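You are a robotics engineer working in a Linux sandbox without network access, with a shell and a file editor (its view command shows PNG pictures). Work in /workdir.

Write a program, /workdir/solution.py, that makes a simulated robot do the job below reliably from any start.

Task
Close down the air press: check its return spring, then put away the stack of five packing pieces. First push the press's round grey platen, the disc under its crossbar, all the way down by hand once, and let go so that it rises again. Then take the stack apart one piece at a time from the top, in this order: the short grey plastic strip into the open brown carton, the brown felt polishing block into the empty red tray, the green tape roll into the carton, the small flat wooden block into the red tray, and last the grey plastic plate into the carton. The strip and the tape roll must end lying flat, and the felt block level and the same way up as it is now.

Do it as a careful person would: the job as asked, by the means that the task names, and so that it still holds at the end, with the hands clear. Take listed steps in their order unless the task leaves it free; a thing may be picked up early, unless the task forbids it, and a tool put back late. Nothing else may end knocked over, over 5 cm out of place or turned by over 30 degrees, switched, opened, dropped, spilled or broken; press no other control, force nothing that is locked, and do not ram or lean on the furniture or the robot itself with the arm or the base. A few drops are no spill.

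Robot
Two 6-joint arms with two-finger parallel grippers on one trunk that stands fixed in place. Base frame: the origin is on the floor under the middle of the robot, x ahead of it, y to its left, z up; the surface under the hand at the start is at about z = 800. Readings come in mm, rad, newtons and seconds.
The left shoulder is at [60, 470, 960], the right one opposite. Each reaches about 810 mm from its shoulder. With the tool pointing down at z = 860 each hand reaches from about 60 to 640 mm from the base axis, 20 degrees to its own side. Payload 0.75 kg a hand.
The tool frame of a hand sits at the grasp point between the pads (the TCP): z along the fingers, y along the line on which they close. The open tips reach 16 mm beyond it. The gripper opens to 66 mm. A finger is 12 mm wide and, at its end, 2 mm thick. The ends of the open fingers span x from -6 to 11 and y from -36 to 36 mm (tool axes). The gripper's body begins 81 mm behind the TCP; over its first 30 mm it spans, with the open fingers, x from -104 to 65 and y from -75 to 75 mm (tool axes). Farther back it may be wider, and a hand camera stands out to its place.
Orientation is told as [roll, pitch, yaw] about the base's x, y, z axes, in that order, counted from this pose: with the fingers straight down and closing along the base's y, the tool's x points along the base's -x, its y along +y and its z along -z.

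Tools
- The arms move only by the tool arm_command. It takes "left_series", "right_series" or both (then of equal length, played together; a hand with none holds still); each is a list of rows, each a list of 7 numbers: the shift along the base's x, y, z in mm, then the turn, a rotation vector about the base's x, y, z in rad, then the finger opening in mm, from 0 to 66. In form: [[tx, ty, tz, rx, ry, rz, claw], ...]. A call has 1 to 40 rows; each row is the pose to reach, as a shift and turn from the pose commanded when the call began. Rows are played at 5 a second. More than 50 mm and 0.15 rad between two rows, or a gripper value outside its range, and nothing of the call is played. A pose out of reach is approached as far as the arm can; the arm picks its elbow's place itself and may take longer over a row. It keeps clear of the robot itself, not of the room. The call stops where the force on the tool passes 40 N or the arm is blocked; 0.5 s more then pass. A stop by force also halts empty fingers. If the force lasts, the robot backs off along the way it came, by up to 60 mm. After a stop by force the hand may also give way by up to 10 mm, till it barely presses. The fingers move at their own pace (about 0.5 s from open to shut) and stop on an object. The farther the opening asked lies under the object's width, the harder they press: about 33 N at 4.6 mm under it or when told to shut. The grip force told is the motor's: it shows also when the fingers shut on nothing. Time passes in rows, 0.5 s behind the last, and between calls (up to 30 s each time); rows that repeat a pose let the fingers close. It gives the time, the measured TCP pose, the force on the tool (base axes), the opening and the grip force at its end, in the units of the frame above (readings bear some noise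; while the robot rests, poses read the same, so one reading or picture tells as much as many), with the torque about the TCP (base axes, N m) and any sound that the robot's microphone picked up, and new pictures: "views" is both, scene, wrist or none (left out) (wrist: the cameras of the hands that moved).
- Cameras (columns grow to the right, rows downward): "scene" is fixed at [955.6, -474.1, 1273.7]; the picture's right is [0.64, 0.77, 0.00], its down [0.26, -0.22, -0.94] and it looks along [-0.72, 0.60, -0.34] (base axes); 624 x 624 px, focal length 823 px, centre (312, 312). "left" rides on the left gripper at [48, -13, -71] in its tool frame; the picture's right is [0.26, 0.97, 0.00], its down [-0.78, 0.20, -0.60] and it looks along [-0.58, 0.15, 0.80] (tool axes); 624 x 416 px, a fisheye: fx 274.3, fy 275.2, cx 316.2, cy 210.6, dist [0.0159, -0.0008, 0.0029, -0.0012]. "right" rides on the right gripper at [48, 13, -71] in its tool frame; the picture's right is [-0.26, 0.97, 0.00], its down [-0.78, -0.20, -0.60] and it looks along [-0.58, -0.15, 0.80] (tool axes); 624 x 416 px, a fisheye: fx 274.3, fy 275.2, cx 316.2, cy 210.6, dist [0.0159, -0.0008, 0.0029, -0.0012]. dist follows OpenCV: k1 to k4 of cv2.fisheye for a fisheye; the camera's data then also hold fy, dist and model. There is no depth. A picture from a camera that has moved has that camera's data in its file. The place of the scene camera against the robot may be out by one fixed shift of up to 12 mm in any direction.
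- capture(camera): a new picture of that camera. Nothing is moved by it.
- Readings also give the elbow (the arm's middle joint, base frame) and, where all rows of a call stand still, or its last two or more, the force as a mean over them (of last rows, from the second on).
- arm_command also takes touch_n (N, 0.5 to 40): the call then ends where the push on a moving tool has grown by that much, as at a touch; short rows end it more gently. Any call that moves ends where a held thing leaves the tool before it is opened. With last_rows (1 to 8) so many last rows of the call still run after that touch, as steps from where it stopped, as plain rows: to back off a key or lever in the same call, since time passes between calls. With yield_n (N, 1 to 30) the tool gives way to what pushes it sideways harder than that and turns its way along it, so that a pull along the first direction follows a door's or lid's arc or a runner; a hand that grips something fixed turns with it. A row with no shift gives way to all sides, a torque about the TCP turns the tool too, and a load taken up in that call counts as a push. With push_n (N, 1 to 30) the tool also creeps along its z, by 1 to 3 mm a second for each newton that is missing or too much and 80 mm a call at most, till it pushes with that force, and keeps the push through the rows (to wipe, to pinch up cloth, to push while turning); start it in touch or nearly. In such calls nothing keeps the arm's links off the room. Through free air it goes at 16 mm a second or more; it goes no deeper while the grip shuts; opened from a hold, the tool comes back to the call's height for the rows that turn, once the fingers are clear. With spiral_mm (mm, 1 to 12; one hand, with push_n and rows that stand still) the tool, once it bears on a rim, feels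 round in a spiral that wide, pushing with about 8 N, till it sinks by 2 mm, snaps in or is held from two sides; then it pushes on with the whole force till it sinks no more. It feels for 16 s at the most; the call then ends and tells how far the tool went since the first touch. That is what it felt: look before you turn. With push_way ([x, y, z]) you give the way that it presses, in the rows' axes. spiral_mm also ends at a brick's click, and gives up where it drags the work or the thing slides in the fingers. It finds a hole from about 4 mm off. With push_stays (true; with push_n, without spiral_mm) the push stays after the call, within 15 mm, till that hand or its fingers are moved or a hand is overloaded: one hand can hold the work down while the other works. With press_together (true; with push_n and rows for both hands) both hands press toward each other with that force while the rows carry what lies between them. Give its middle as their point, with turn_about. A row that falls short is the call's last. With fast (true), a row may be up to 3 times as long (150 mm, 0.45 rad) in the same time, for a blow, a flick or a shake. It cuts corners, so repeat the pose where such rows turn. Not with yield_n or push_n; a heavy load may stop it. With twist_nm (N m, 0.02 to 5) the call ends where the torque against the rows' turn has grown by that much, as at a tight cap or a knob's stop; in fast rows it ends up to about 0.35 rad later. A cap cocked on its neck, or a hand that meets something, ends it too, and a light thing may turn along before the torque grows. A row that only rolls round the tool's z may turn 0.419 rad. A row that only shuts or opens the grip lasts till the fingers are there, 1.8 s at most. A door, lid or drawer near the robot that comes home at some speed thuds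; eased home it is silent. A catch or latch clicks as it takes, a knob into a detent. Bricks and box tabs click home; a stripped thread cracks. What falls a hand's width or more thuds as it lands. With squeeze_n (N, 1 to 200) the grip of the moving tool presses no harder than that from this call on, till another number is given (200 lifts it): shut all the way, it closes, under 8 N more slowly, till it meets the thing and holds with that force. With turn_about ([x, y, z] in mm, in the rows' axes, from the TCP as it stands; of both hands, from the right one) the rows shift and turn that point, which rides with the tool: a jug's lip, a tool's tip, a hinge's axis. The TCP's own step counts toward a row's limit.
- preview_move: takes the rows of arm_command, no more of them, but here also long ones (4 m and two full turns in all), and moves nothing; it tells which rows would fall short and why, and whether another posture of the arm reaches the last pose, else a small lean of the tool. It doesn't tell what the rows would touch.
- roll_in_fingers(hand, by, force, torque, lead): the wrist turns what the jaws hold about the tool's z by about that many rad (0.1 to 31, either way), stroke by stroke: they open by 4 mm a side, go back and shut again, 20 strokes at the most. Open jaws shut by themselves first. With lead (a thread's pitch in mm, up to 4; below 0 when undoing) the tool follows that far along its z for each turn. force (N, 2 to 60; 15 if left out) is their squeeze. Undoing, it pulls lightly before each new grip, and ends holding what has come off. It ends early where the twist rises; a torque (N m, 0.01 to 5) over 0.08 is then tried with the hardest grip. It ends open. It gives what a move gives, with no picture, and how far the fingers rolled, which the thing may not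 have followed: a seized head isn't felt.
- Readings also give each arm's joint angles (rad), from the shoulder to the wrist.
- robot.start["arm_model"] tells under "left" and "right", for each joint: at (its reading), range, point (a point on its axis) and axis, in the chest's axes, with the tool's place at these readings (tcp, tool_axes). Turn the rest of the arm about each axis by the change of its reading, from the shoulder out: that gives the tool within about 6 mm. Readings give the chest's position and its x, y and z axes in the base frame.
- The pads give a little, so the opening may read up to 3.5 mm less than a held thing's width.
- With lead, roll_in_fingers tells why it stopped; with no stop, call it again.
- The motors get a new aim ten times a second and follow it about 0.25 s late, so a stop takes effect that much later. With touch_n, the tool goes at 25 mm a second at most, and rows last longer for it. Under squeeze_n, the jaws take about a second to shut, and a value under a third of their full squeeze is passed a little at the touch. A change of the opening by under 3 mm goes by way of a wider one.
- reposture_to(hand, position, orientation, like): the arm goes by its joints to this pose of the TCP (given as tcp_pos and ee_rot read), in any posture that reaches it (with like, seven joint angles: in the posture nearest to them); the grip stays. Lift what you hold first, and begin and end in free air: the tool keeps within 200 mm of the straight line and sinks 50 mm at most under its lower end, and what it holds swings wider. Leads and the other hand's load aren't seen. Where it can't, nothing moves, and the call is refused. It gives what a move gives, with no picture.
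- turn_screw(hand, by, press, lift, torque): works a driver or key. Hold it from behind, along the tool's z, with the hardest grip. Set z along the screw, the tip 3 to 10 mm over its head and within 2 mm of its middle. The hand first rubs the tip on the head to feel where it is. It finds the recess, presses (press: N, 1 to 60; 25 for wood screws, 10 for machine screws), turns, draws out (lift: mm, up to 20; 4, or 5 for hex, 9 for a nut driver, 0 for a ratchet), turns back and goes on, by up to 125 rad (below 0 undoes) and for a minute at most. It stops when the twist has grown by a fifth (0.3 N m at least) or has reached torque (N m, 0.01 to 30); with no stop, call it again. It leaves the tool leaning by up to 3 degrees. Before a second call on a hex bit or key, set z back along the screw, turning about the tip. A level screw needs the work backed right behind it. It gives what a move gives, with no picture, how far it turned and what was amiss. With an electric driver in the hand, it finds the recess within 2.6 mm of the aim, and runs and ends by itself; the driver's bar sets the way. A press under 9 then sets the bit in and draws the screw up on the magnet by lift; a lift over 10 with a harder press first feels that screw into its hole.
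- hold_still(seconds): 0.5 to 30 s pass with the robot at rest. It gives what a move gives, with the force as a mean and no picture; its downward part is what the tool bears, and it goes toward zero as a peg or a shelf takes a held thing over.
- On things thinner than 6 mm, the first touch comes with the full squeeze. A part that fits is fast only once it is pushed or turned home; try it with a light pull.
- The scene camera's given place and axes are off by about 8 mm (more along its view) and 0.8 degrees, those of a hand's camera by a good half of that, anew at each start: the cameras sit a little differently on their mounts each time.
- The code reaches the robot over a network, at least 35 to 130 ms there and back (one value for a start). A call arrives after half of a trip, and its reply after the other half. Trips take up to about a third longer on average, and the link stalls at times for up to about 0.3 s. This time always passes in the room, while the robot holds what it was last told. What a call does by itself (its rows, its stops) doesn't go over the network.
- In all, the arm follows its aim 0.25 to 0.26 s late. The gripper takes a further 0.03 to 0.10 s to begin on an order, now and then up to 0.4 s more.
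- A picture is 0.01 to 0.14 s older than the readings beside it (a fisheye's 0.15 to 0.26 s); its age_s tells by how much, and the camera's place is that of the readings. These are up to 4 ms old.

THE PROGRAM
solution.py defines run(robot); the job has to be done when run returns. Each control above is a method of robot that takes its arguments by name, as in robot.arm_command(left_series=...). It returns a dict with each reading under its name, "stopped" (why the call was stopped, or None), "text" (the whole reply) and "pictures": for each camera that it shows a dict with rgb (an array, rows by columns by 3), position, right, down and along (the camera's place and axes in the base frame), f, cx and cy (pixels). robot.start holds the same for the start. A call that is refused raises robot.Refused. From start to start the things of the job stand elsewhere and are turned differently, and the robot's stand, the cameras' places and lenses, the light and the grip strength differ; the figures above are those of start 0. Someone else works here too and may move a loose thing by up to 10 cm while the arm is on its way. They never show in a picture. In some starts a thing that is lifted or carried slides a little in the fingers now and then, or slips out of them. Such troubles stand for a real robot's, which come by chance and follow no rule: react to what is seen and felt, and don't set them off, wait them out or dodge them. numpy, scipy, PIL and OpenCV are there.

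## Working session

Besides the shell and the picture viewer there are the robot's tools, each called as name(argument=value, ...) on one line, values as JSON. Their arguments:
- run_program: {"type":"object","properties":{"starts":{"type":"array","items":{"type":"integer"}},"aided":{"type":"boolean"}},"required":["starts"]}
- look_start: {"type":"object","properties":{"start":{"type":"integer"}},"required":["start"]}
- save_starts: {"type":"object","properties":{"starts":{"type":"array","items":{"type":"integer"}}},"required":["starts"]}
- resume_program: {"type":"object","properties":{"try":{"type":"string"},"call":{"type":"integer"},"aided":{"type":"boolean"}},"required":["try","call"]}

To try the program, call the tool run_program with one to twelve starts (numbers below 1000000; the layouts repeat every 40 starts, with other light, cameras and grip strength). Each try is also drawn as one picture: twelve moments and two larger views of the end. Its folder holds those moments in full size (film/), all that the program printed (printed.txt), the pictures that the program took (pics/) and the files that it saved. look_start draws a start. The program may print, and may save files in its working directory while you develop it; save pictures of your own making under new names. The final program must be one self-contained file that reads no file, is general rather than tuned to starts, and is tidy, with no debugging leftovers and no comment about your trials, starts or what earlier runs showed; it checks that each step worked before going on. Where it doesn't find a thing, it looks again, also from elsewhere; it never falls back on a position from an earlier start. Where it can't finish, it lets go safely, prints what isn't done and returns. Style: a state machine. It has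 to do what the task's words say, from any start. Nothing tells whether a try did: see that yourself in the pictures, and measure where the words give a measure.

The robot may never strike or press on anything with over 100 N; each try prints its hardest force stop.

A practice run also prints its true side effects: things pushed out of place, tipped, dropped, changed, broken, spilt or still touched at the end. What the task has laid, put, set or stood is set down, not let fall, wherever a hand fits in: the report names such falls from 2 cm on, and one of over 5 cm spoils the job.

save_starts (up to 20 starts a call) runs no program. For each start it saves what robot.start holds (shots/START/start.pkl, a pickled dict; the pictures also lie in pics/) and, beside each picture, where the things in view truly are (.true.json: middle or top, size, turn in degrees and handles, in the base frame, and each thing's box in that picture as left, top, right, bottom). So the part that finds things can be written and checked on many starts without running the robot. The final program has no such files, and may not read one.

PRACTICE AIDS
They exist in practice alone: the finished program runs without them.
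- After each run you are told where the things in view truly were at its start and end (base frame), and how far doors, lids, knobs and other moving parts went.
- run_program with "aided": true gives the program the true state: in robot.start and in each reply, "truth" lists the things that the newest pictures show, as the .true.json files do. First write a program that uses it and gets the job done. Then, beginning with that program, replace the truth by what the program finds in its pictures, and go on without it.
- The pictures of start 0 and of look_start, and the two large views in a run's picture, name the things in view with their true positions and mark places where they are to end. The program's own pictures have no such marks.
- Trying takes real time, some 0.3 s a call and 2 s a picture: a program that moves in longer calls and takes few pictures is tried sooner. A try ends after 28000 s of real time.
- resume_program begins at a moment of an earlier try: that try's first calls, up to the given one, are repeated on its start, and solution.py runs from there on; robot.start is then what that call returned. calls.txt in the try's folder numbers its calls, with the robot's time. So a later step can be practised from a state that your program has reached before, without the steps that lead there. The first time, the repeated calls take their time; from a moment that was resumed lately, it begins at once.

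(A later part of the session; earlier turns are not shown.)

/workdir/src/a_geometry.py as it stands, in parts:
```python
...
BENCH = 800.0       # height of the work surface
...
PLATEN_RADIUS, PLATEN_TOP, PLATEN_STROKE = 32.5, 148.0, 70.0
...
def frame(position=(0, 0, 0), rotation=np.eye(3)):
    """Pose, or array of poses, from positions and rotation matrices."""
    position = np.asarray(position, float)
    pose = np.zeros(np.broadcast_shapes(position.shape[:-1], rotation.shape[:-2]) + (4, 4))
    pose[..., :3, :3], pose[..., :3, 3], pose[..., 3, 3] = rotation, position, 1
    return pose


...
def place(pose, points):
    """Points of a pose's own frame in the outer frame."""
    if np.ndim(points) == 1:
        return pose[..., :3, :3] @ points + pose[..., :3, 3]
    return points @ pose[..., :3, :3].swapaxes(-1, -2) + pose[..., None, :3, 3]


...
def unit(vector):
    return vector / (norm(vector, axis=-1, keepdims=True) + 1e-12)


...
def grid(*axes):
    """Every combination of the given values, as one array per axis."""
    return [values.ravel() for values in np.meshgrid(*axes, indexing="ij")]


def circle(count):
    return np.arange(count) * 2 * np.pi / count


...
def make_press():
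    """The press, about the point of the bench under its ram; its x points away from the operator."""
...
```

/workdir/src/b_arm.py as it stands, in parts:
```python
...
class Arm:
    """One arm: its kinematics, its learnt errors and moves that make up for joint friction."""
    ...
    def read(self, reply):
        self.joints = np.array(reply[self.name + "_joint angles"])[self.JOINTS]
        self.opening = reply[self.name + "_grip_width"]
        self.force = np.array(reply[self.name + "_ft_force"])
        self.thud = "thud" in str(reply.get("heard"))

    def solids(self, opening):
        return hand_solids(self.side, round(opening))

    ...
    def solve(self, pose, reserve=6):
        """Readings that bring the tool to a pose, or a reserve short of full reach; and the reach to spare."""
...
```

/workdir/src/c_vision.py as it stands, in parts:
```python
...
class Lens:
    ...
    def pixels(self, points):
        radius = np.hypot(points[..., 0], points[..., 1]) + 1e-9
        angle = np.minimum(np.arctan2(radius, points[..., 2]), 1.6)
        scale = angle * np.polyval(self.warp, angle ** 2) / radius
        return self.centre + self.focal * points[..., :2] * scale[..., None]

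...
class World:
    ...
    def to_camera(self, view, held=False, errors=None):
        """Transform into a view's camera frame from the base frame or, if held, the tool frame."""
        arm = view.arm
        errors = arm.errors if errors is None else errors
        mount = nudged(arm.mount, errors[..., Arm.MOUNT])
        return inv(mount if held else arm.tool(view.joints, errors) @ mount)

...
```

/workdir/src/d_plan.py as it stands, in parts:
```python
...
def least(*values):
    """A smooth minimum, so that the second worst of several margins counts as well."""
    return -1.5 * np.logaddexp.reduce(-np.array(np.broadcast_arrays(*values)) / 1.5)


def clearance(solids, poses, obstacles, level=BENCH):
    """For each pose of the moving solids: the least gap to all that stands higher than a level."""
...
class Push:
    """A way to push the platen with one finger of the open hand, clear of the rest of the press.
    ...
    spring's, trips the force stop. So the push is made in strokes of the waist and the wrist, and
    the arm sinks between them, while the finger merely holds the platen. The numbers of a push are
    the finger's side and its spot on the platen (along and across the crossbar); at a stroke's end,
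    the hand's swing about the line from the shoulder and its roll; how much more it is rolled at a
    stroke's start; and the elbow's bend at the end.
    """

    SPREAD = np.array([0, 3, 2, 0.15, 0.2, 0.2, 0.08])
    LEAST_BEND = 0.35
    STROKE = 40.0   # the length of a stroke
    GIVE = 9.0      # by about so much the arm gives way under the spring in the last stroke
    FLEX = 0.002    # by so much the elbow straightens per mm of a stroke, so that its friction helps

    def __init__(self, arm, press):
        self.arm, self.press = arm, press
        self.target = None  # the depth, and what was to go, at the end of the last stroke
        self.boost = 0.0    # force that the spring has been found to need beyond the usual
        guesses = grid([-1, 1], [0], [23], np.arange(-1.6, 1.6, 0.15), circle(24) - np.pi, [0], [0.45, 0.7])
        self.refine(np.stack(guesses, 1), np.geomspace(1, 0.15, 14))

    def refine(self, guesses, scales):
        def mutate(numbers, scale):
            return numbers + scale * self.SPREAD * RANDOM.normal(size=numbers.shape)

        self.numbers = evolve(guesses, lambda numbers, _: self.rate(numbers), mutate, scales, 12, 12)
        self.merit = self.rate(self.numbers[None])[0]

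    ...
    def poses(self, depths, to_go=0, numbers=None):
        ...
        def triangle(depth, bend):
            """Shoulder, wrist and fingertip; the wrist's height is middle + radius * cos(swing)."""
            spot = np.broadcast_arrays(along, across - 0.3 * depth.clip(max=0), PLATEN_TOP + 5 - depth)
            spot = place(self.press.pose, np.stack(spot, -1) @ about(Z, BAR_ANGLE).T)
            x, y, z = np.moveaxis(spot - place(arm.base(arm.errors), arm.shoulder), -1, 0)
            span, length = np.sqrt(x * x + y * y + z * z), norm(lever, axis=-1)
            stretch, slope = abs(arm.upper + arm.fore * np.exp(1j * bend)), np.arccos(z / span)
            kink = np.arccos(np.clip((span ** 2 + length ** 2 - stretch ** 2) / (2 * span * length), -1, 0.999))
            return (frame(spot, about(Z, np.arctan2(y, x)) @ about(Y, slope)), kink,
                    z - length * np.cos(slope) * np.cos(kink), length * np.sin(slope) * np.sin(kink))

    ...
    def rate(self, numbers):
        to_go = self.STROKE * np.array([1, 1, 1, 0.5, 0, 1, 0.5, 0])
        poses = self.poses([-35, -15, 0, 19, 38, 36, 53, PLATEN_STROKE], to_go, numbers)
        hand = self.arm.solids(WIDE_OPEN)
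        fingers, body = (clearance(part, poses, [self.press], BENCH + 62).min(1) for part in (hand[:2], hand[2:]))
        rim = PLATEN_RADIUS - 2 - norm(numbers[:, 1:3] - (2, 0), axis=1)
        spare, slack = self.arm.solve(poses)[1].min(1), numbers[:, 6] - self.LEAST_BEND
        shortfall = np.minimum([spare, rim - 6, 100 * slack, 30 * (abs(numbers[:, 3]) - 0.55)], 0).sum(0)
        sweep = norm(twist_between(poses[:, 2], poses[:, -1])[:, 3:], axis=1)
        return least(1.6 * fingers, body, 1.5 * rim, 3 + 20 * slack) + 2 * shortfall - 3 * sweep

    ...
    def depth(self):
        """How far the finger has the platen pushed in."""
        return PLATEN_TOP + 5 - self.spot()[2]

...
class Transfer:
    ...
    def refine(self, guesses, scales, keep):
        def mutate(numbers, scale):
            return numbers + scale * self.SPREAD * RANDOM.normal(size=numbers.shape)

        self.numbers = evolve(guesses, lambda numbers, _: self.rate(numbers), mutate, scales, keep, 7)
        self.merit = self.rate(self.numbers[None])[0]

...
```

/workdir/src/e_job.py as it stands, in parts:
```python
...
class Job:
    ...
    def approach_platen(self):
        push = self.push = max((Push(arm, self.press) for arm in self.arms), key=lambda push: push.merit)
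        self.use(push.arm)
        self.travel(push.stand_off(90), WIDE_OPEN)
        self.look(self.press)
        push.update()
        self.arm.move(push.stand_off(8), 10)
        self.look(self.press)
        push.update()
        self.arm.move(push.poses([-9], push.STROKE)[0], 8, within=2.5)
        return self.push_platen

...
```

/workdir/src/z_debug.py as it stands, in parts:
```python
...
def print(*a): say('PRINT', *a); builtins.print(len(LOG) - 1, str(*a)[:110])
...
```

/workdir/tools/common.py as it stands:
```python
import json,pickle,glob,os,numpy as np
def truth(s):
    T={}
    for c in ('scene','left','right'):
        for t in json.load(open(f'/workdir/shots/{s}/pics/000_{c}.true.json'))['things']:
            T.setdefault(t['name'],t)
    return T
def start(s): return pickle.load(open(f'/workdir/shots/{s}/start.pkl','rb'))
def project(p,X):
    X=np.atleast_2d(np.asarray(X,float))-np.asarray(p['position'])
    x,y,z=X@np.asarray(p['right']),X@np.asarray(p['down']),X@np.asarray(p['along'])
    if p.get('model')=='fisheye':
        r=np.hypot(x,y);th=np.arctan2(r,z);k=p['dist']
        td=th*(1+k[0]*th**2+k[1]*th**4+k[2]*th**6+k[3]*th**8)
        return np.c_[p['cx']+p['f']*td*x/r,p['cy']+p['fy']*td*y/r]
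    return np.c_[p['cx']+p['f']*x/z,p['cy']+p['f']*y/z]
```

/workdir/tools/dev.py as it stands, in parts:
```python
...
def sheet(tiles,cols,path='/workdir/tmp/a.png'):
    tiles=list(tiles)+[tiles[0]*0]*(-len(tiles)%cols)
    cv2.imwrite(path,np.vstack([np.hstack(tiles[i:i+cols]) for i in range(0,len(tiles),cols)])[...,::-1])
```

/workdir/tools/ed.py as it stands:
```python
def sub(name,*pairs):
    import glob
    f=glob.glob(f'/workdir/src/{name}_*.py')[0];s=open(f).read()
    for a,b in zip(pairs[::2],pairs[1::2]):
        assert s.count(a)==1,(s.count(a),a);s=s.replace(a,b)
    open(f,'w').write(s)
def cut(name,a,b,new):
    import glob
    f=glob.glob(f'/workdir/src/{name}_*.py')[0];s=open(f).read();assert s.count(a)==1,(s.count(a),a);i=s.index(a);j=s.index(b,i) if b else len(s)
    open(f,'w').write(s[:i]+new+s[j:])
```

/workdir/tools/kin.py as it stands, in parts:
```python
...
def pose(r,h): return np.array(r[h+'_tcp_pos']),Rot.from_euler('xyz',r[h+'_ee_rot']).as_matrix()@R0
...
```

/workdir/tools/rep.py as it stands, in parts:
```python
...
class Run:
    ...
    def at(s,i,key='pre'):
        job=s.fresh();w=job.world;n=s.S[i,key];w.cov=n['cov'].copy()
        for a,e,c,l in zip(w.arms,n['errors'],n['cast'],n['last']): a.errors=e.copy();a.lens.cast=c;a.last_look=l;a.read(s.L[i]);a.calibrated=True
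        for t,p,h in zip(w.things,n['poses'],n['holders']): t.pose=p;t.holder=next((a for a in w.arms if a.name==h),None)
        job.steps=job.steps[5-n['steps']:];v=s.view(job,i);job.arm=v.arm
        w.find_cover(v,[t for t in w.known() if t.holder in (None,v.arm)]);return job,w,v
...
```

```bash
cd /workdir && cat > tools/t28.py <<'E'
exec(open('/workdir/tools/dev.py').read())
class End(Push):
    def __init__(s,arm,press,side,across,sw):
        s.arm,s.press,s.sw=arm,press,sw
        s.refine(np.stack(grid([side],[-10,0,10],[across],np.linspace(*sw,5),circle(36)-np.pi,[0],[0.36,.5,0.7]),1),np.geomspace(1,.15,12))
    def rate(self,numbers):
        poses=self.poses([PLATEN_STROKE],0,numbers);hand=self.arm.solids(66)
        fingers, body = (clearance(part, poses, [self.press], BENCH + 62).min(1) for part in (hand[:2], hand[2:]))
        rim = PLATEN_RADIUS - 2 - norm(numbers[:, 1:3] - (2, 0), axis=1)
        spare, slack = self.arm.solve(poses)[1].min(1), numbers[:, 6] - self.LEAST_BEND
        shortfall = np.minimum([spare, rim - 6, 100 * slack,100*(numbers[:,3]-self.sw[0]),100*(self.sw[1]-numbers[:,3])], 0).sum(0)
        return least(1.6 * fingers, body, 1.5 * rim, 3 + 20 * slack) + 2 * shortfall
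for hnd,xy in [('right',(701,-93)),('right',(751,-193))]:
  a=Arm(types.SimpleNamespace(start=start(0)),hnd);press=make_press();press.pose=frame(xy+(800,));print(xy)
  for across in (23,-23):
   for sw in [(-1.8,-.9),(-.9,-.55),(-.55,-.2),(-.2,.2),(.2,.55),(.55,.9),(.9,1.8)]:
    p=max((End(a,press,s,across,sw) for s in (-1,1)),key=lambda p:p.merit);P=p.poses([70],0);z=P[:,:3,2]
    if p.merit<-12: continue
    w=sorted((round(float(clearance([h],P,[types.SimpleNamespace(pose=press.pose,body=[b])],862).min()),1),i,j) for i,h in enumerate(a.solids(66)) for j,b in enumerate(press.body))[:4]
    print(' %.1f'%p.merit,p.numbers[:3],np.degrees(p.numbers[[3,4,6]]).round(),'tilt',np.degrees(np.arccos(-z[::2,2])).round(),'head',np.degrees(np.arctan2(z[::2,1],z[::2,0])).round(),w,flush=True)
E
python tools/t28.py
```

```text
(701, -93)
 -3.7 [-1.  18.3 17.7] [-59.  67.  22.] tilt [69.] head [10.] [(-3.7, 5, 5), (-3.7, 5, 6), (-3.7, 9, 5), (-2.6, 4, 5)]
 -0.7 [-1.  -9.4 21.4] [-34.  52.  20.] tilt [53.] head [12.] [(-0.6, 4, 0), (-0.4, 4, 5), (-0.3, 9, 6), (0.0, 9, 7)]
 -0.7 [ 1.   7.1 21.8] [ -24. -134.   20.] tilt [51.] head [24.] [(-0.5, 4, 0), (-0.5, 4, 1), (-0.4, 4, 7), (0.4, 4, 6)]
 -1.2 [ 1.  19.1 16.6] [ -9. -89.  32.] tilt [64.] head [30.] [(-0.8, 9, 1), (-0.7, 6, 0), (0.6, 0, 4), (0.9, 9, 0)]
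 -5.2 [ 1.   9.3 21.6] [  12. -118.   35.] tilt [62.] head [43.] [(-5.2, 4, 1), (-4.6, 4, 0), (-4.3, 9, 0), (-4.0, 9, 1)]
 -2.9 [ 1.  19.8 16.2] [ 50. -50.  27.] tilt [66.] head [48.] [(-2.9, 4, 1), (-2.9, 9, 1), (-2.6, 5, 1), (-2.2, 4, 0)]
 -2.9 [ 1.  20.3 14.4] [ 53. -50.  24.] tilt [66.] head [50.] [(-2.9, 4, 0), (-2.9, 4, 1), (-2.9, 9, 1), (2.2, 5, 1)]
 -2.8 [ -1.    4.8 -22.4] [-52.  97.  28.] tilt [71.] head [6.] [(-2.8, 4, 1), (-2.6, 2, 1), (-0.1, 5, 6), (0.9, 7, 3)]
 -2.6 [ -1.    6.6 -17. ] [-50.  94.  32.] tilt [71.] head [9.] [(-2.6, 4, 1), (-2.2, 2, 1), (-0.1, 5, 6), (-0.0, 5, 7)]
 -3.6 [  1.   22.9 -12.8] [ -25. -140.   21.] tilt [57.] head [25.] [(-3.6, 4, 0), (-3.6, 6, 0), (-3.6, 9, 0), (-3.4, 7, 7)]
 -5.9 [ -1.   10.7 -22.7] [11. 95. 25.] tilt [60.] head [32.] [(-5.9, 4, 0), (-5.9, 4, 1), (-3.1, 9, 0), (-3.0, 5, 0)]
 -0.7 [ -1.   -9.8 -20.7] [31. 61. 21.] tilt [58.] head [52.] [(-0.5, 9, 1), (0.4, 6, 0), (4.1, 4, 1), (4.7, 2, 1)]
 6.3 [  1.   -6.8 -22.7] [  51. -143.   31.] tilt [72.] head [60.] [(7.3, 1, 1), (7.4, 0, 4), (8.5, 0, 0), (8.9, 5, 1)]
 6.3 [  1.   -6.1 -22.3] [  55. -143.   31.] tilt [74.] head [61.] [(7.1, 1, 1), (8.9, 3, 1), (9.8, 7, 7), (10.0, 4, 1)]
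(751, -193)
 1.4 [-1.  22.4 13.2] [-52.  57.  25.] tilt [67.] head [6.] [(1.6, 9, 5), (3.7, 4, 5), (4.0, 5, 5), (4.2, 5, 6)]
 1.5 [ -1.  -10.2  20.5] [-32.  32.  21.] tilt [48.] head [6.] [(2.2, 4, 5), (2.6, 9, 5), (3.2, 0, 0), (5.0, 9, 6)]
 2.3 [-1.  -6.2 23. ] [-26.  12.  21.] tilt [44.] head [11.] [(3.6, 0, 0), (3.8, 4, 5), (3.9, 9, 5), (4.0, 4, 0)]
 1.0 [-1.  20.9 15. ] [-10.  83.  20.] tilt [59.] head [18.] [(1.5, 4, 1), (1.5, 9, 6), (2.8, 7, 3), (2.9, 4, 6)]
 -4.2 [-1.   5.  23.6] [13. 32. 45.] tilt [66.] head [36.] [(-4.2, 4, 1), (-4.2, 9, 6), (-3.8, 5, 0), (-3.8, 6, 5)]
 -6.8 [ 1.  10.2 22.9] [  34. -151.   44.] tilt [71.] head [44.] [(-6.8, 4, 1), (-6.3, 5, 1), (-6.0, 9, 1), (-5.8, 5, 7)]
 -5.8 [ 1.  -1.2 17.4] [ 65. -62.  28.] tilt [70.] head [51.] [(-5.8, 6, 1), (-5.7, 3, 1), (-5.7, 4, 1), (-4.8, 6, 0)]
 -1.0 [ -1.   -1.  -19.2] [-52.  62.  20.] tilt [64.] head [-3.] [(-0.8, 4, 0), (-0.8, 4, 1), (-0.2, 5, 5), (2.5, 4, 7)]
 -1.0 [ -1.    1.4 -17.4] [-51.  64.  22.] tilt [65.] head [-2.] [(-0.9, 4, 1), (-0.7, 5, 5), (-0.2, 4, 0), (2.4, 5, 6)]
 -3.4 [ -1.    0.9 -15.8] [-27.  75.  27.] tilt [60.] head [8.] [(-3.3, 4, 1), (-3.2, 2, 1), (-1.4, 4, 0), (2.7, 9, 7)]
 -4.8 [  1.   18.4 -17.8] [ -10. -156.   29.] tilt [58.] head [26.] [(-4.8, 4, 1), (-4.1, 7, 0), (-4.1, 7, 1), (-4.1, 7, 2)]
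 -5.0 [ -1.   12.8 -21.1] [29. 75. 23.] tilt [64.] head [34.] [(-5.0, 4, 1), (-3.8, 9, 1), (-3.3, 4, 0), (-3.3, 9, 0)]
 0.8 [  1.   -6.9 -22.8] [  51. -147.   20.] tilt [70.] head [55.] [(1.3, 4, 1), (1.4, 5, 1), (2.7, 3, 1), (2.9, 0, 0)]
 2.6 [  1.   -7.8 -21.9] [  59. -153.   20.] tilt [75.] head [57.] [(4.3, 1, 1), (4.9, 7, 7), (5.0, 4, 1), (5.0, 7, 8)]
```

```bash
cd /workdir && cat > tmp/e.py <<'E'
from ed import *
sub('d','''    def __init__(self, arm, press):
        self.arm, self.press = arm, press''','''    def __init__(self, arm, press, flank):
        self.arm, self.press, self.flank = arm, press, flank''',
'[0], [23], np.arange','[0], [23 * flank], np.arange',
'across - 0.3 * depth.clip(max=0)','across - 0.3 * self.flank * depth.clip(max=0)')
sub('e','max((Push(arm, self.press) for arm in self.arms), key=lambda push: push.merit)','''max((Push(arm, self.press, flank) for arm in self.arms for flank in (-1, 1)),
                               key=lambda push: push.merit)''')
E
PYTHONPATH=tools python tmp/e.py
cat > tools/t9.py <<'E'
exec(open('/workdir/tools/dev.py').read())
for hnd,xy in [('left',(651,-43)),('right',(651,-43)),('left',(651,-93)),('right',(651,-93)),('right',(651,-143)),('right',(651,-193)),('right',(701,-143)),('right',(701,-93)),('right',(751,-193))]:
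  for fl in (1,-1):
    a=Arm(types.SimpleNamespace(start=start(0)),hnd);press=make_press();press.pose=frame(xy+(800,));t0=time.time()
    if hnd=='left' and fl<0: continue
    p=Push(a,press,fl);P=p.poses([-35,-15,0,19,38,36,53,70],40*np.array([1,1,1,.5,0,1,.5,0]));z=P[[2,-1],:3,2]
    w=[]
    for i,h in enumerate(a.solids(66)):
        for j,b in enumerate(press.body):
            c=clearance([h],P,[types.SimpleNamespace(pose=press.pose,body=[b])],862);w.append((round(float(c.min()),1),i,j,int(c.argmin())))
    print(hnd,xy,'%.1f'%p.merit,p.numbers[:3],np.degrees(p.numbers[3:]).round(),'tilt',np.degrees(np.arccos(-z[:,2])).round(),'head',np.degrees(np.arctan2(z[:,1],z[:,0])).round(),' '.join('%.1f:%d-%d@%d'%x for x in sorted(w)[:5]),'%.0fs'%(time.time()-t0),flush=True)
E
python tools/t9.py
```

```text
left (651, -43) 7.6 [ 1.   1.3 23.6] [  32. -147.  -23.   43.] tilt [94. 75.] head [-22. -24.] 7.3:0-0@4 7.4:1-5@4 8.6:0-4@6 9.7:1-6@4 10.2:1-0@2 4s
right (651, -43) -2.2 [-1.  -0.2 24.1] [-34.  27.  19.  20.] tilt [68. 48.] head [ 6. 18.] -0.7:4-5@6 -0.4:4-0@7 0.7:9-5@7 1.2:0-0@7 2.7:4-6@7 5s
right (651, -43) 7.4 [ -1.   -4.6 -22.4] [ 56.  62. -24.  38.] tilt [91. 71.] head [64. 61.] 7.2:0-0@2 9.4:0-4@1 10.9:0-1@6 11.6:6-0@7 11.6:9-1@7 4s
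left (651, -93) 3.0 [-1.   1.9 24. ] [ 32.  33. -31.  25.] tilt [96. 78.] head [-27. -31.] 5.1:0-5@7 7.5:0-6@4 9.0:1-0@7 9.6:1-4@6 9.6:4-5@1 4s
right (651, -93) 3.6 [-1.  -9.9 20.8] [-35.  22.  16.  29.] tilt [63. 41.] head [-5.  5.] 5.8:9-5@7 5.9:6-5@7 6.0:0-0@7 6.0:6-6@7 6.1:4-5@7 5s
right (651, -93) 8.7 [ -1.   -2.2 -22.4] [ 58.  58. -18.  44.] tilt [90. 71.] head [65. 63.] 7.4:0-0@2 9.1:0-4@1 12.3:0-1@3 12.9:9-1@7 13.5:6-0@7 4s
right (651, -143) 7.0 [ 1.   4.2 22.5] [ -34. -161.    5.   38.] tilt [59. 39.] head [-10.   2.] 7.8:1-0@7 9.9:4-5@6 9.9:5-5@7 10.0:4-0@7 10.2:1-4@4 5s
right (651, -143) 9.3 [ -1.   -4.2 -21.3] [54. 59. -6. 45.] tilt [84. 65.] head [67. 65.] 7.9:0-0@2 8.5:0-4@1 9.4:0-1@2 13.9:9-1@4 14.2:6-0@7 4s
right (651, -193) 9.9 [ 1.  -1.2 21. ] [ -36. -157.    7.   46.] tilt [59. 38.] head [-16.  -8.] 10.2:1-0@4 10.5:1-5@5 11.6:1-4@1 11.9:1-6@6 12.6:4-5@6 4s
right (651, -193) 9.8 [ -1.   -1.  -21.3] [54. 57. -2. 47.] tilt [83. 64.] head [66. 66.] 8.1:0-0@2 8.2:0-4@1 9.2:0-1@2 13.6:4-1@5 13.7:9-1@7 4s
right (701, -143) 2.9 [-1.  -9.7 21.5] [-32.  16.  14.  27.] tilt [62. 42.] head [-7.  7.] 5.4:0-0@7 5.4:4-5@7 5.9:9-5@7 6.1:6-5@7 6.3:6-6@7 4s
right (701, -143) 4.8 [  1.   -5.9 -23. ] [  57. -138.   -6.   31.] tilt [90. 72.] head [64. 63.] 6.1:1-1@5 7.3:1-0@2 7.8:3-1@5 8.0:4-1@5 9.0:7-3@7 4s
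right (701, -93) -3.4 [-1.   0.9 24.4] [-32.  30.  21.  20.] tilt [70. 51.] head [ 5. 17.] -1.8:4-5@6 -1.5:9-5@7 -0.9:4-0@7 0.2:0-0@7 1.4:9-6@7 4s
right (701, -93) 4.0 [ -1.   -5.4 -23.3] [ 59.  58. -22.  28.] tilt [92. 73.] head [59. 57.] 6.5:2-1@7 6.7:8-16@5 7.2:6-0@7 7.3:4-1@7 7.4:0-0@2 4s
right (751, -193) 0.3 [-1.  -8.2 21.7] [-32.  23.  15.  20.] tilt [67. 47.] head [-8.  6.] 2.2:4-5@7 2.4:9-5@7 5.4:9-6@7 5.5:4-6@7 6.2:0-0@7 4s
right (751, -193) -3.8 [ -1.   -6.8 -22.7] [ 58.  28. -25.  25.] tilt [94. 74.] head [56. 53.] -2.7:6-0@6 -1.3:6-1@7 -0.1:6-3@4 4.0:1-4@3 4.4:9-1@7 4s
```

```bash
cd /workdir && cat > tools/t29.py <<'E'
exec(open('/workdir/tools/rep.py').read().split("if __name")[0])
R=Run(sys.argv[1]);print(R.pics[:16]);T=[]
for i in sys.argv[2:]:
    job,w,v=R.at(int(i),'pre');n=R.S[max(k for k in R.S if k[0]<=28 and k[1]=='post')]
    for a,e in zip(w.arms,n['errors']): a.errors=e.copy()
    job.press.pose=n['poses'][-1];k=2
    im=cv2.resize((255*(v.rgb/255.)**.7).astype('u1'),None,fx=k,fy=k,interpolation=cv2.INTER_CUBIC)
    for so in job.press.body:
        if len(so.corners)==8:
          for u in (v.lens.pixels(place(w.to_camera(v)@job.press.pose,so.points))+.5)*k-.5: cv2.circle(im,(int(u[0]*16),int(u[1]*16)),12,(0,255,255),-1,cv2.LINE_AA,4)
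    T.append(im)
sheet(T,1)
E
python tools/t29.py 035_start3 11; ls runs/035_start3/film runs/035_start3/pics | head -40
```

```text
[3, 5, 7, 9, 11, 14, 16, 18, 20, 22, 25, 27, 36, 39, 43, 49]
runs/035_start3/film:
00_0s.png
01_24s.png
02_45s.png
03_67s.png
04_110s.png
05_131s.png
06_152s.png
07_181s.png
08_215s.png
09_255s.png
10_285s.png
11_320s.png

runs/035_start3/pics:
000_left.json
000_left.png
000_right.json
000_right.png
000_scene.json
000_scene.png
004_right.json
004_right.png
006_right.json
006_right.png
009_right.json
009_right.png
012_right.json
012_right.png
014_right.json
014_right.png
019_left.json
019_left.png
022_left.json
022_left.png
025_left.json
025_left.png
028_left.json
028_left.png
030_left.json
```

View /workdir/tmp/a.png

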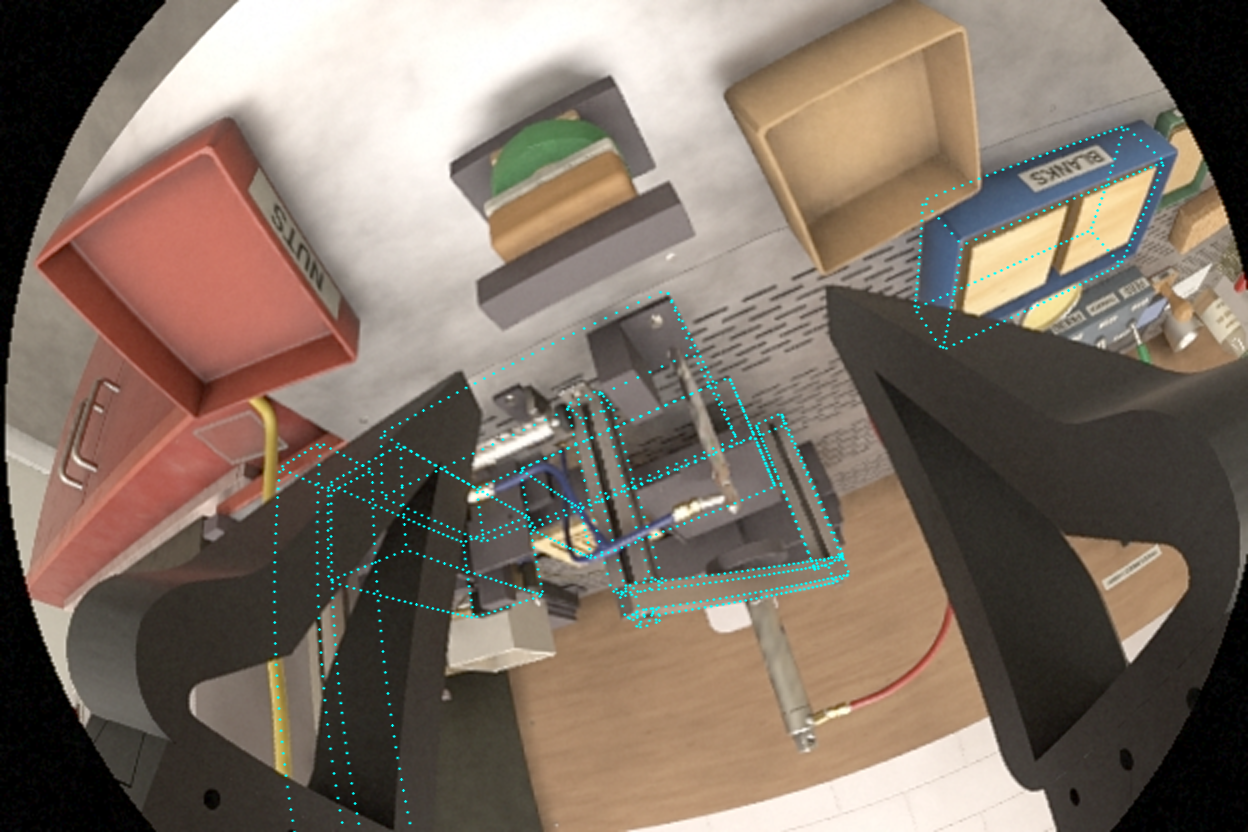

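```bash
cd /workdir && cat > tools/t30.py <<'E'
exec(open('/workdir/tools/dev.py').read())
T=[]
for n in sys.argv[1:]:
    p=start(int(n))['pictures']['scene'];tr=truth(int(n));print([ (k,v['centre']) for k,v in tr.items()] if n==sys.argv[1] else '')
    P=frame(tr['press platen']['centre'][:2]+[800]);im=(255*(p['rgb']/255.)**.7).astype('u1').copy()
    for so in make_press().body:
        q=(place(P,so.points)-p['position'])@np.c_[p['right'],p['down'],p['along']];q=q[q[:,2]>0]
        for u in q[:,:2]/q[:,2:]*p['f']+(p['cx'],p['cy']): cv2.circle(im,(int(u[0]*16),int(u[1]*16)),6,(0,255,255),-1,cv2.LINE_AA,4)
    T.append(im)
sheet(T,2)
E
python tools/t30.py 3 19
```

```text
[('press platen', [701.0, -93.0, 946.0]), ('short grey plastic strip', [410.0, -80.0, 882.0]), ('coaster carton', [466.0, 76.0, 822.0]), ('felt polishing block', [410.0, -80.0, 858.0]), ('red parts tray', [349.0, -269.0, 816.0]), ('insulating tape', [410.0, -80.0, 832.0]), ('wooden packing piece', [410.0, -80.0, 819.0]), ('grey plastic plate', [410.0, -80.0, 807.0]), ('clamp pad', [577.0, -184.0, 830.0]), ('pine blank', [622.0, 197.0, 834.0])]
```

View /workdir/tmp/a.png

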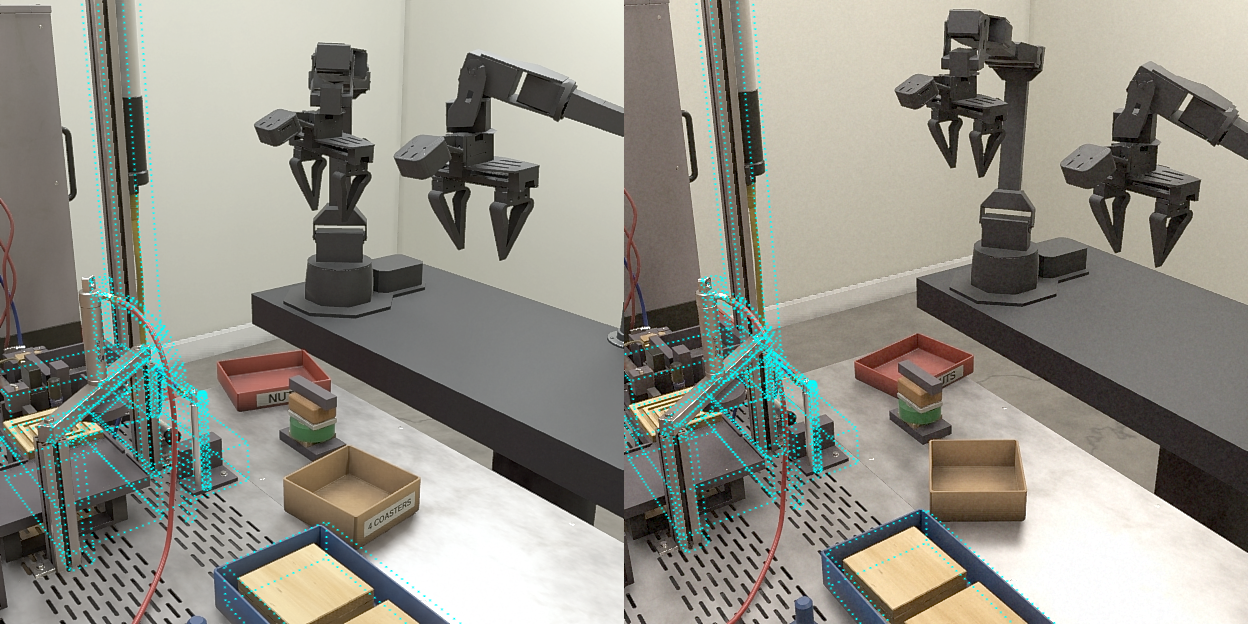

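```bash
cd /workdir && cat > tmp/e.py <<'E'
from ed import *
sub('d','''    def __init__(self, arm, press, flank):
        self.arm, self.press, self.flank = arm, press, flank''','''    def __init__(self, arm, press, flank, side):
        self.arm, self.press, self.flank = arm, press, flank''',
'grid([-1, 1], [0], [23 * flank]','grid([side], [0], [23 * flank]')
sub('e','max((Push(arm, self.press, flank) for arm in self.arms for flank in (-1, 1)),','max((Push(arm, self.press, flank, side) for arm in self.arms for flank in (-1, 1) for side in (-1, 1)),')
E
PYTHONPATH=tools python tmp/e.py
cat > tools/t9.py <<'E'
exec(open('/workdir/tools/dev.py').read())
for hnd,xy in [('left',(651,-43)),('right',(651,-43)),('right',(651,-93)),('right',(651,-143)),('right',(651,-193)),('right',(701,-143)),('right',(701,-93)),('right',(751,-193))]:
  for fl,sd in itertools.product(eval(sys.argv[1]),(1,-1)):
    a=Arm(types.SimpleNamespace(start=start(0)),hnd);press=make_press();press.pose=frame(xy+(800,));t0=time.time()
    if hnd=='left' and fl<0: continue
    p=Push(a,press,fl,sd);P=p.poses([-35,-15,0,19,38,36,53,70],40*np.array([1,1,1,.5,0,1,.5,0]));z=P[[2,-1],:3,2]
    w=[]
    for i,h in enumerate(a.solids(66)):
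        for j,b in enumerate(press.body):
            c=clearance([h],P,[types.SimpleNamespace(pose=press.pose,body=[b])],862);w.append((round(float(c.min()),1),i,j,int(c.argmin())))
    W=place(P,-a.hand*Z);d=unit((W-a.shoulder)[:,:2]);c=place(press.pose,np.array([-190,-255,0.]))[:2]-a.shoulder[:2];pole=(d[:,1]*c[0]-d[:,0]*c[1]).min()
    print(hnd[0],xy,'%.1f'%p.merit,p.numbers[:3].round(),np.degrees(p.numbers[3:]).round(),'tilt',np.degrees(np.arccos(-z[:,2])).round(),'pole %.0f'%pole,'W',(W[-1]-press.pose[:3,3]).round(),' '.join('%.1f:%d-%d@%d'%x for x in sorted(w)[:4]),flush=True)
E
python tools/t9.py '[-1]'
```

```text
r (651, -43) 6.5 [  1.  -6. -22.] [  52. -133.   -3.   37.] tilt [89. 71.] pole -22 W [ -65. -200.  185.] 6.2:1-0@2 6.4:1-1@5 9.4:1-4@1 9.9:3-1@5
r (651, -43) 7.5 [ -1.  -4. -22.] [ 57.  60. -22.  40.] tilt [92. 72.] pole -18 W [ -68. -203.  172.] 7.1:0-0@2 9.5:0-4@1 10.2:8-16@5 10.3:2-1@7
r (651, -93) 7.5 [  1.  -5. -21.] [  59. -140.    2.   40.] tilt [91. 72.] pole -16 W [ -48. -207.  179.] 6.7:1-0@2 6.7:1-1@3 8.6:1-4@1 11.4:7-3@7
r (651, -93) 8.6 [ -1.  -1. -22.] [ 58.  58. -17.  43.] tilt [90. 70.] pole -11 W [ -55. -203.  179.] 7.3:0-0@2 8.6:0-4@1 12.6:8-16@5 12.8:0-1@3
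r (651, -143) 8.5 [  1.  -5. -21.] [  62. -121.  -13.   42.] tilt [91. 72.] pole -6 W [ -38. -211.  176.] 7.5:1-0@2 7.8:1-1@2 9.1:1-4@1 11.9:3-1@7
r (651, -143) 9.2 [ -1.  -2. -22.] [55. 57. -6. 45.] tilt [85. 66.] pole 0 W [ -47. -198.  193.] 7.7:0-0@2 8.5:0-4@1 11.5:0-1@2 13.4:9-1@7
r (651, -193) 8.9 [  1.  -4. -21.] [  62. -122.  -12.   43.] tilt [89. 70.] pole 7 W [ -31. -210.  182.] 7.9:1-1@2 8.0:1-0@2 8.6:1-4@1 12.7:4-1@7
r (651, -193) 9.8 [ -1.  -0. -21.] [55. 57. -4. 46.] tilt [84. 65.] pole 14 W [ -41. -195.  197.] 8.1:0-0@2 8.1:0-4@1 11.5:0-1@2 13.9:4-1@5
r (701, -143) 4.9 [  1.  -6. -22.] [  55. -137.   -8.   30.] tilt [90. 71.] pole 8 W [ -72. -196.  185.] 6.4:1-1@5 6.7:1-0@2 8.1:3-1@5 8.2:7-3@7
r (701, -143) 5.7 [ -1.  -5. -22.] [ 60.  56. -18.  33.] tilt [91. 72.] pole 9 W [ -74. -201.  173.] 6.5:0-0@2 8.7:0-1@7 8.9:2-1@4 9.0:4-1@7
r (701, -93) 3.4 [  1.  -8. -22.] [  52. -138.   -8.   25.] tilt [90. 71.] pole -2 W [ -79. -194.  185.] 4.9:1-1@5 6.7:1-0@2 8.0:3-1@5 10.0:4-1@5
r (701, -93) 4.1 [ -1.  -8. -22.] [ 60.  55. -25.  28.] tilt [93. 74.] pole -1 W [ -79. -203.  169.] 6.2:0-1@7 6.4:0-0@2 7.5:6-0@7 7.5:8-16@5
r (751, -193) -2.4 [  1.  -7. -23.] [  50. -140.   -8.   20.] tilt [89. 70.] pole 36 W [-104. -176.  188.] -0.9:3-1@5 -0.9:4-1@7 0.1:5-1@7 1.3:1-1@5
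r (751, -193) -3.9 [ -1.  -3. -22.] [48. 36.  4. 23.] tilt [87. 69.] pole 43 W [-108. -168.  190.] -2.2:9-1@7 -2.1:6-0@7 -1.8:4-1@5 -1.6:6-3@6
```

```bash
cd /workdir && cat > tmp/e.py <<'E'
from ed import *
sub('d','''    def __init__(self, arm, press, flank, side):
        self.arm, self.press, self.flank = arm, press, flank''','''    def __init__(self, arm, press, side):
        self.arm, self.press = arm, press''',
'[23 * flank]','[23]','0.3 * self.flank * depth','0.3 * depth',
'''        to_go = self.STROKE * np.array([1, 1, 1, 0.5, 0, 1, 0.5, 0])
        poses = self.poses([-35, -15, 0, 19, 38, 36, 53, PLATEN_STROKE], to_go, numbers)
''','''        poses = self.poses(self.CHECKS[0], self.CHECKS[1] * self.STROKE, numbers)
''','''
    def __init__(self, arm, press, side):''','''    CHECKS = np.array([[-35, -15, 0, 19, 38, 36, 47, 56, 63, PLATEN_STROKE],    # depths on the way down,
                       [1, 1, 1, 0.5, 0, 1, 0.68, 0.42, 0.2, 0]])       # and the share of a stroke to go

    def __init__(self, arm, press, side):''')
sub('e','max((Push(arm, self.press, flank, side) for arm in self.arms for flank in (-1, 1) for side in (-1, 1)),','max((Push(arm, self.press, side) for arm in self.arms for side in (-1, 1)),')
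E
PYTHONPATH=tools python tmp/e.py
cat > tools/t9.py <<'E'
exec(open('/workdir/tools/dev.py').read())
CASES=[('left',(651,-43)),('left',(651,-93)),('right',(651,-93)),('right',(651,-143)),('right',(701,-143)),('right',(701,-93)),('right',(751,-193))]
if len(sys.argv)>1: exec(sys.argv[1])
for hnd,xy in CASES:
  for sd in (1,-1):
    a=Arm(types.SimpleNamespace(start=start(0)),hnd);press=make_press();press.pose=frame(xy+(800,));t0=time.time()
    p=Push(a,press,sd);P=p.poses(p.CHECKS[0],p.STROKE*p.CHECKS[1]);z=P[[2,-1],:3,2]
    w=[]
    for i,h in enumerate(a.solids(66)):
        for j,b in enumerate(press.body):
            c=clearance([h],P,[types.SimpleNamespace(pose=press.pose,body=[b])],862);w.append((round(float(c.min()),1),i,j,int(c.argmin())))
    print(hnd[0],xy,'%.1f'%p.merit,p.numbers[:3].round(),np.degrees(p.numbers[3:]).round(),'tilt',np.degrees(np.arccos(-z[:,2])).round(),' '.join('%.1f:%d-%d@%d'%x for x in sorted(w)[:4]),flush=True)
E
python tools/t9.py
```

```text
l (651, -43) 7.4 [ 1.  2. 23.] [  32. -149.  -27.   43.] tilt [94. 75.] 7.3:1-5@9 7.7:0-0@9 9.0:1-0@2 9.8:9-5@2
l (651, -43) 7.4 [-1.  6. 23.] [ 35.  34. -24.  44.] tilt [96. 78.] 6.9:1-0@8 7.0:0-5@4 7.0:1-4@6 10.8:4-5@3
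l (651, -93) -0.7 [ 1. -1. 25.] [  31. -150.  -33.   22.] tilt [93. 74.] 5.4:1-5@4 7.9:1-6@4 10.0:0-0@9 10.2:4-5@2
l (651, -93) 3.1 [-1.  2. 24.] [ 32.  41. -42.  24.] tilt [96. 78.] 5.3:1-0@9 6.5:0-5@3 7.4:1-4@7 8.0:0-6@3
r (651, -93) 2.5 [ 1.  9. 23.] [ -34. -160.   18.   25.] tilt [62. 41.] 5.2:4-5@7 5.3:4-0@9 5.4:1-0@9 6.0:5-5@9
r (651, -93) 3.6 [ -1. -10.  21.] [-35.  22.  15.  29.] tilt [63. 42.] 5.3:0-0@9 5.8:4-5@7 5.8:6-6@9 5.9:6-5@9
r (651, -143) 7.0 [ 1.  4. 22.] [ -34. -162.   10.   38.] tilt [59. 38.] 8.0:1-0@9 9.7:4-5@7 10.0:1-4@4 10.1:4-0@9
r (651, -143) 4.4 [-1.  2. 23.] [-38.  25.   2.  40.] tilt [63. 44.] 5.7:7-10@4 5.7:9-5@8 7.1:6-5@2 8.5:9-6@9
r (701, -143) 1.4 [ 1.  9. 23.] [ -32. -160.   16.   22.] tilt [63. 43.] 3.8:4-5@9 4.1:5-5@9 5.3:1-0@9 5.8:4-0@9
r (701, -143) 3.0 [-1. -8. 22.] [-32.  16.  15.  27.] tilt [63. 42.] 5.2:9-5@9 5.3:4-5@9 5.5:6-5@9 6.0:0-0@9
r (701, -93) -6.0 [  1. -13.  19.] [ -31. -136.   14.   20.] tilt [67. 47.] -4.2:4-5@8 -3.7:4-1@9 -3.5:4-7@9 -1.2:3-6@7
r (701, -93) -3.4 [-1.  1. 24.] [-32.  26.  21.  20.] tilt [70. 50.] -2.0:4-5@7 -1.3:9-5@9 -0.7:4-0@9 0.7:0-0@9
r (751, -193) -2.0 [ 1.  1. 24.] [-58. -34.  19.  20.] tilt [92. 73.] -0.9:9-6@9 -0.8:9-5@9 -0.6:4-5@9 -0.6:6-6@9
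r (751, -193) 0.4 [-1. -8. 22.] [-32.  24.  18.  20.] tilt [67. 47.] 2.3:4-5@9 2.6:9-5@9 5.5:4-6@9 5.7:9-6@9
```

```bash
cd /workdir && cat > tmp/e.py <<'E'
from ed import *
sub('d','''    LEAST_BEND = 0.35
''','''    LEAST_BEND, LEAST_SWING, LEAST_RIM = 0.35, 0.55, 6.0
''','[spare, rim - 6, 100 * slack, 30 * (abs(numbers[:, 3]) - 0.55)]','[spare, rim - self.LEAST_RIM, 100 * slack, 30 * (abs(numbers[:, 3]) - self.LEAST_SWING)]')
E
PYTHONPATH=tools python tmp/e.py
for o in "Push.LEAST_BEND=.25" "Push.LEAST_SWING=.35" "Push.LEAST_RIM=3" "Push.LEAST_BEND=.25;Push.LEAST_SWING=.4" "Push.STROKE=28"; do echo $o; python tools/t9.py "CASES=CASES[-2:];$o" | grep '\[ *-1\.'; done
```

```text
Push.LEAST_BEND=.25
r (701, -93) -1.9 [-1. -0. 24.] [-32.  26.  14.  15.] tilt [68. 49.] -0.5:4-5@8 -0.2:9-5@9 1.0:4-0@9 1.7:0-0@9
r (751, -193) 1.3 [ -1. -10.  21.] [-32.  27.  15.  17.] tilt [66. 47.] 3.2:4-5@8 3.5:9-5@9 4.9:0-0@9 6.4:9-6@9
Push.LEAST_SWING=.35
r (701, -93) -3.1 [-1.  2. 24.] [-30.  22.  28.  20.] tilt [70. 49.] -1.6:4-5@9 -1.2:9-5@9 -0.7:4-0@9 0.8:0-0@9
r (751, -193) 1.0 [-1. -6. 23.] [-26.  14.  19.  22.] tilt [65. 45.] 3.2:0-0@9 3.6:4-5@9 3.6:9-5@9 4.0:4-0@9
Push.LEAST_RIM=3
r (701, -93) -3.3 [-1.  2. 27.] [-32.  29.  16.  20.] tilt [70. 51.] -2.0:4-5@7 -1.6:9-5@9 1.1:4-0@9 1.3:9-6@9
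r (751, -193) 0.3 [-1. -6. 24.] [-32.  15.  16.  20.] tilt [66. 46.] 2.1:9-5@9 2.2:4-5@9 5.2:4-6@9 5.3:9-6@9
Push.LEAST_BEND=.25;Push.LEAST_SWING=.4
r (701, -93) -1.7 [-1.  0. 24.] [-30.  21.  23.  15.] tilt [68. 48.] -0.2:4-5@9 -0.0:9-5@9 0.8:4-0@9 2.1:0-0@9
r (751, -193) 1.9 [-1. -6. 23.] [-26.  10.  18.  19.] tilt [63. 44.] 4.1:4-5@9 4.2:9-5@9 4.6:0-0@9 4.6:6-5@9
Push.STROKE=28
r (701, -93) -2.3 [-1. -4. 23.] [-34.  43.  13.  20.] tilt [67. 52.] -1.1:4-5@9 -0.9:9-6@9 -0.9:9-7@9 -0.8:4-0@9
r (751, -193) 0.6 [ -1. -10.  21.] [-32.  33.  10.  20.] tilt [63. 48.] 2.4:4-5@9 2.8:9-5@9 3.9:0-0@9 5.2:9-6@9
```

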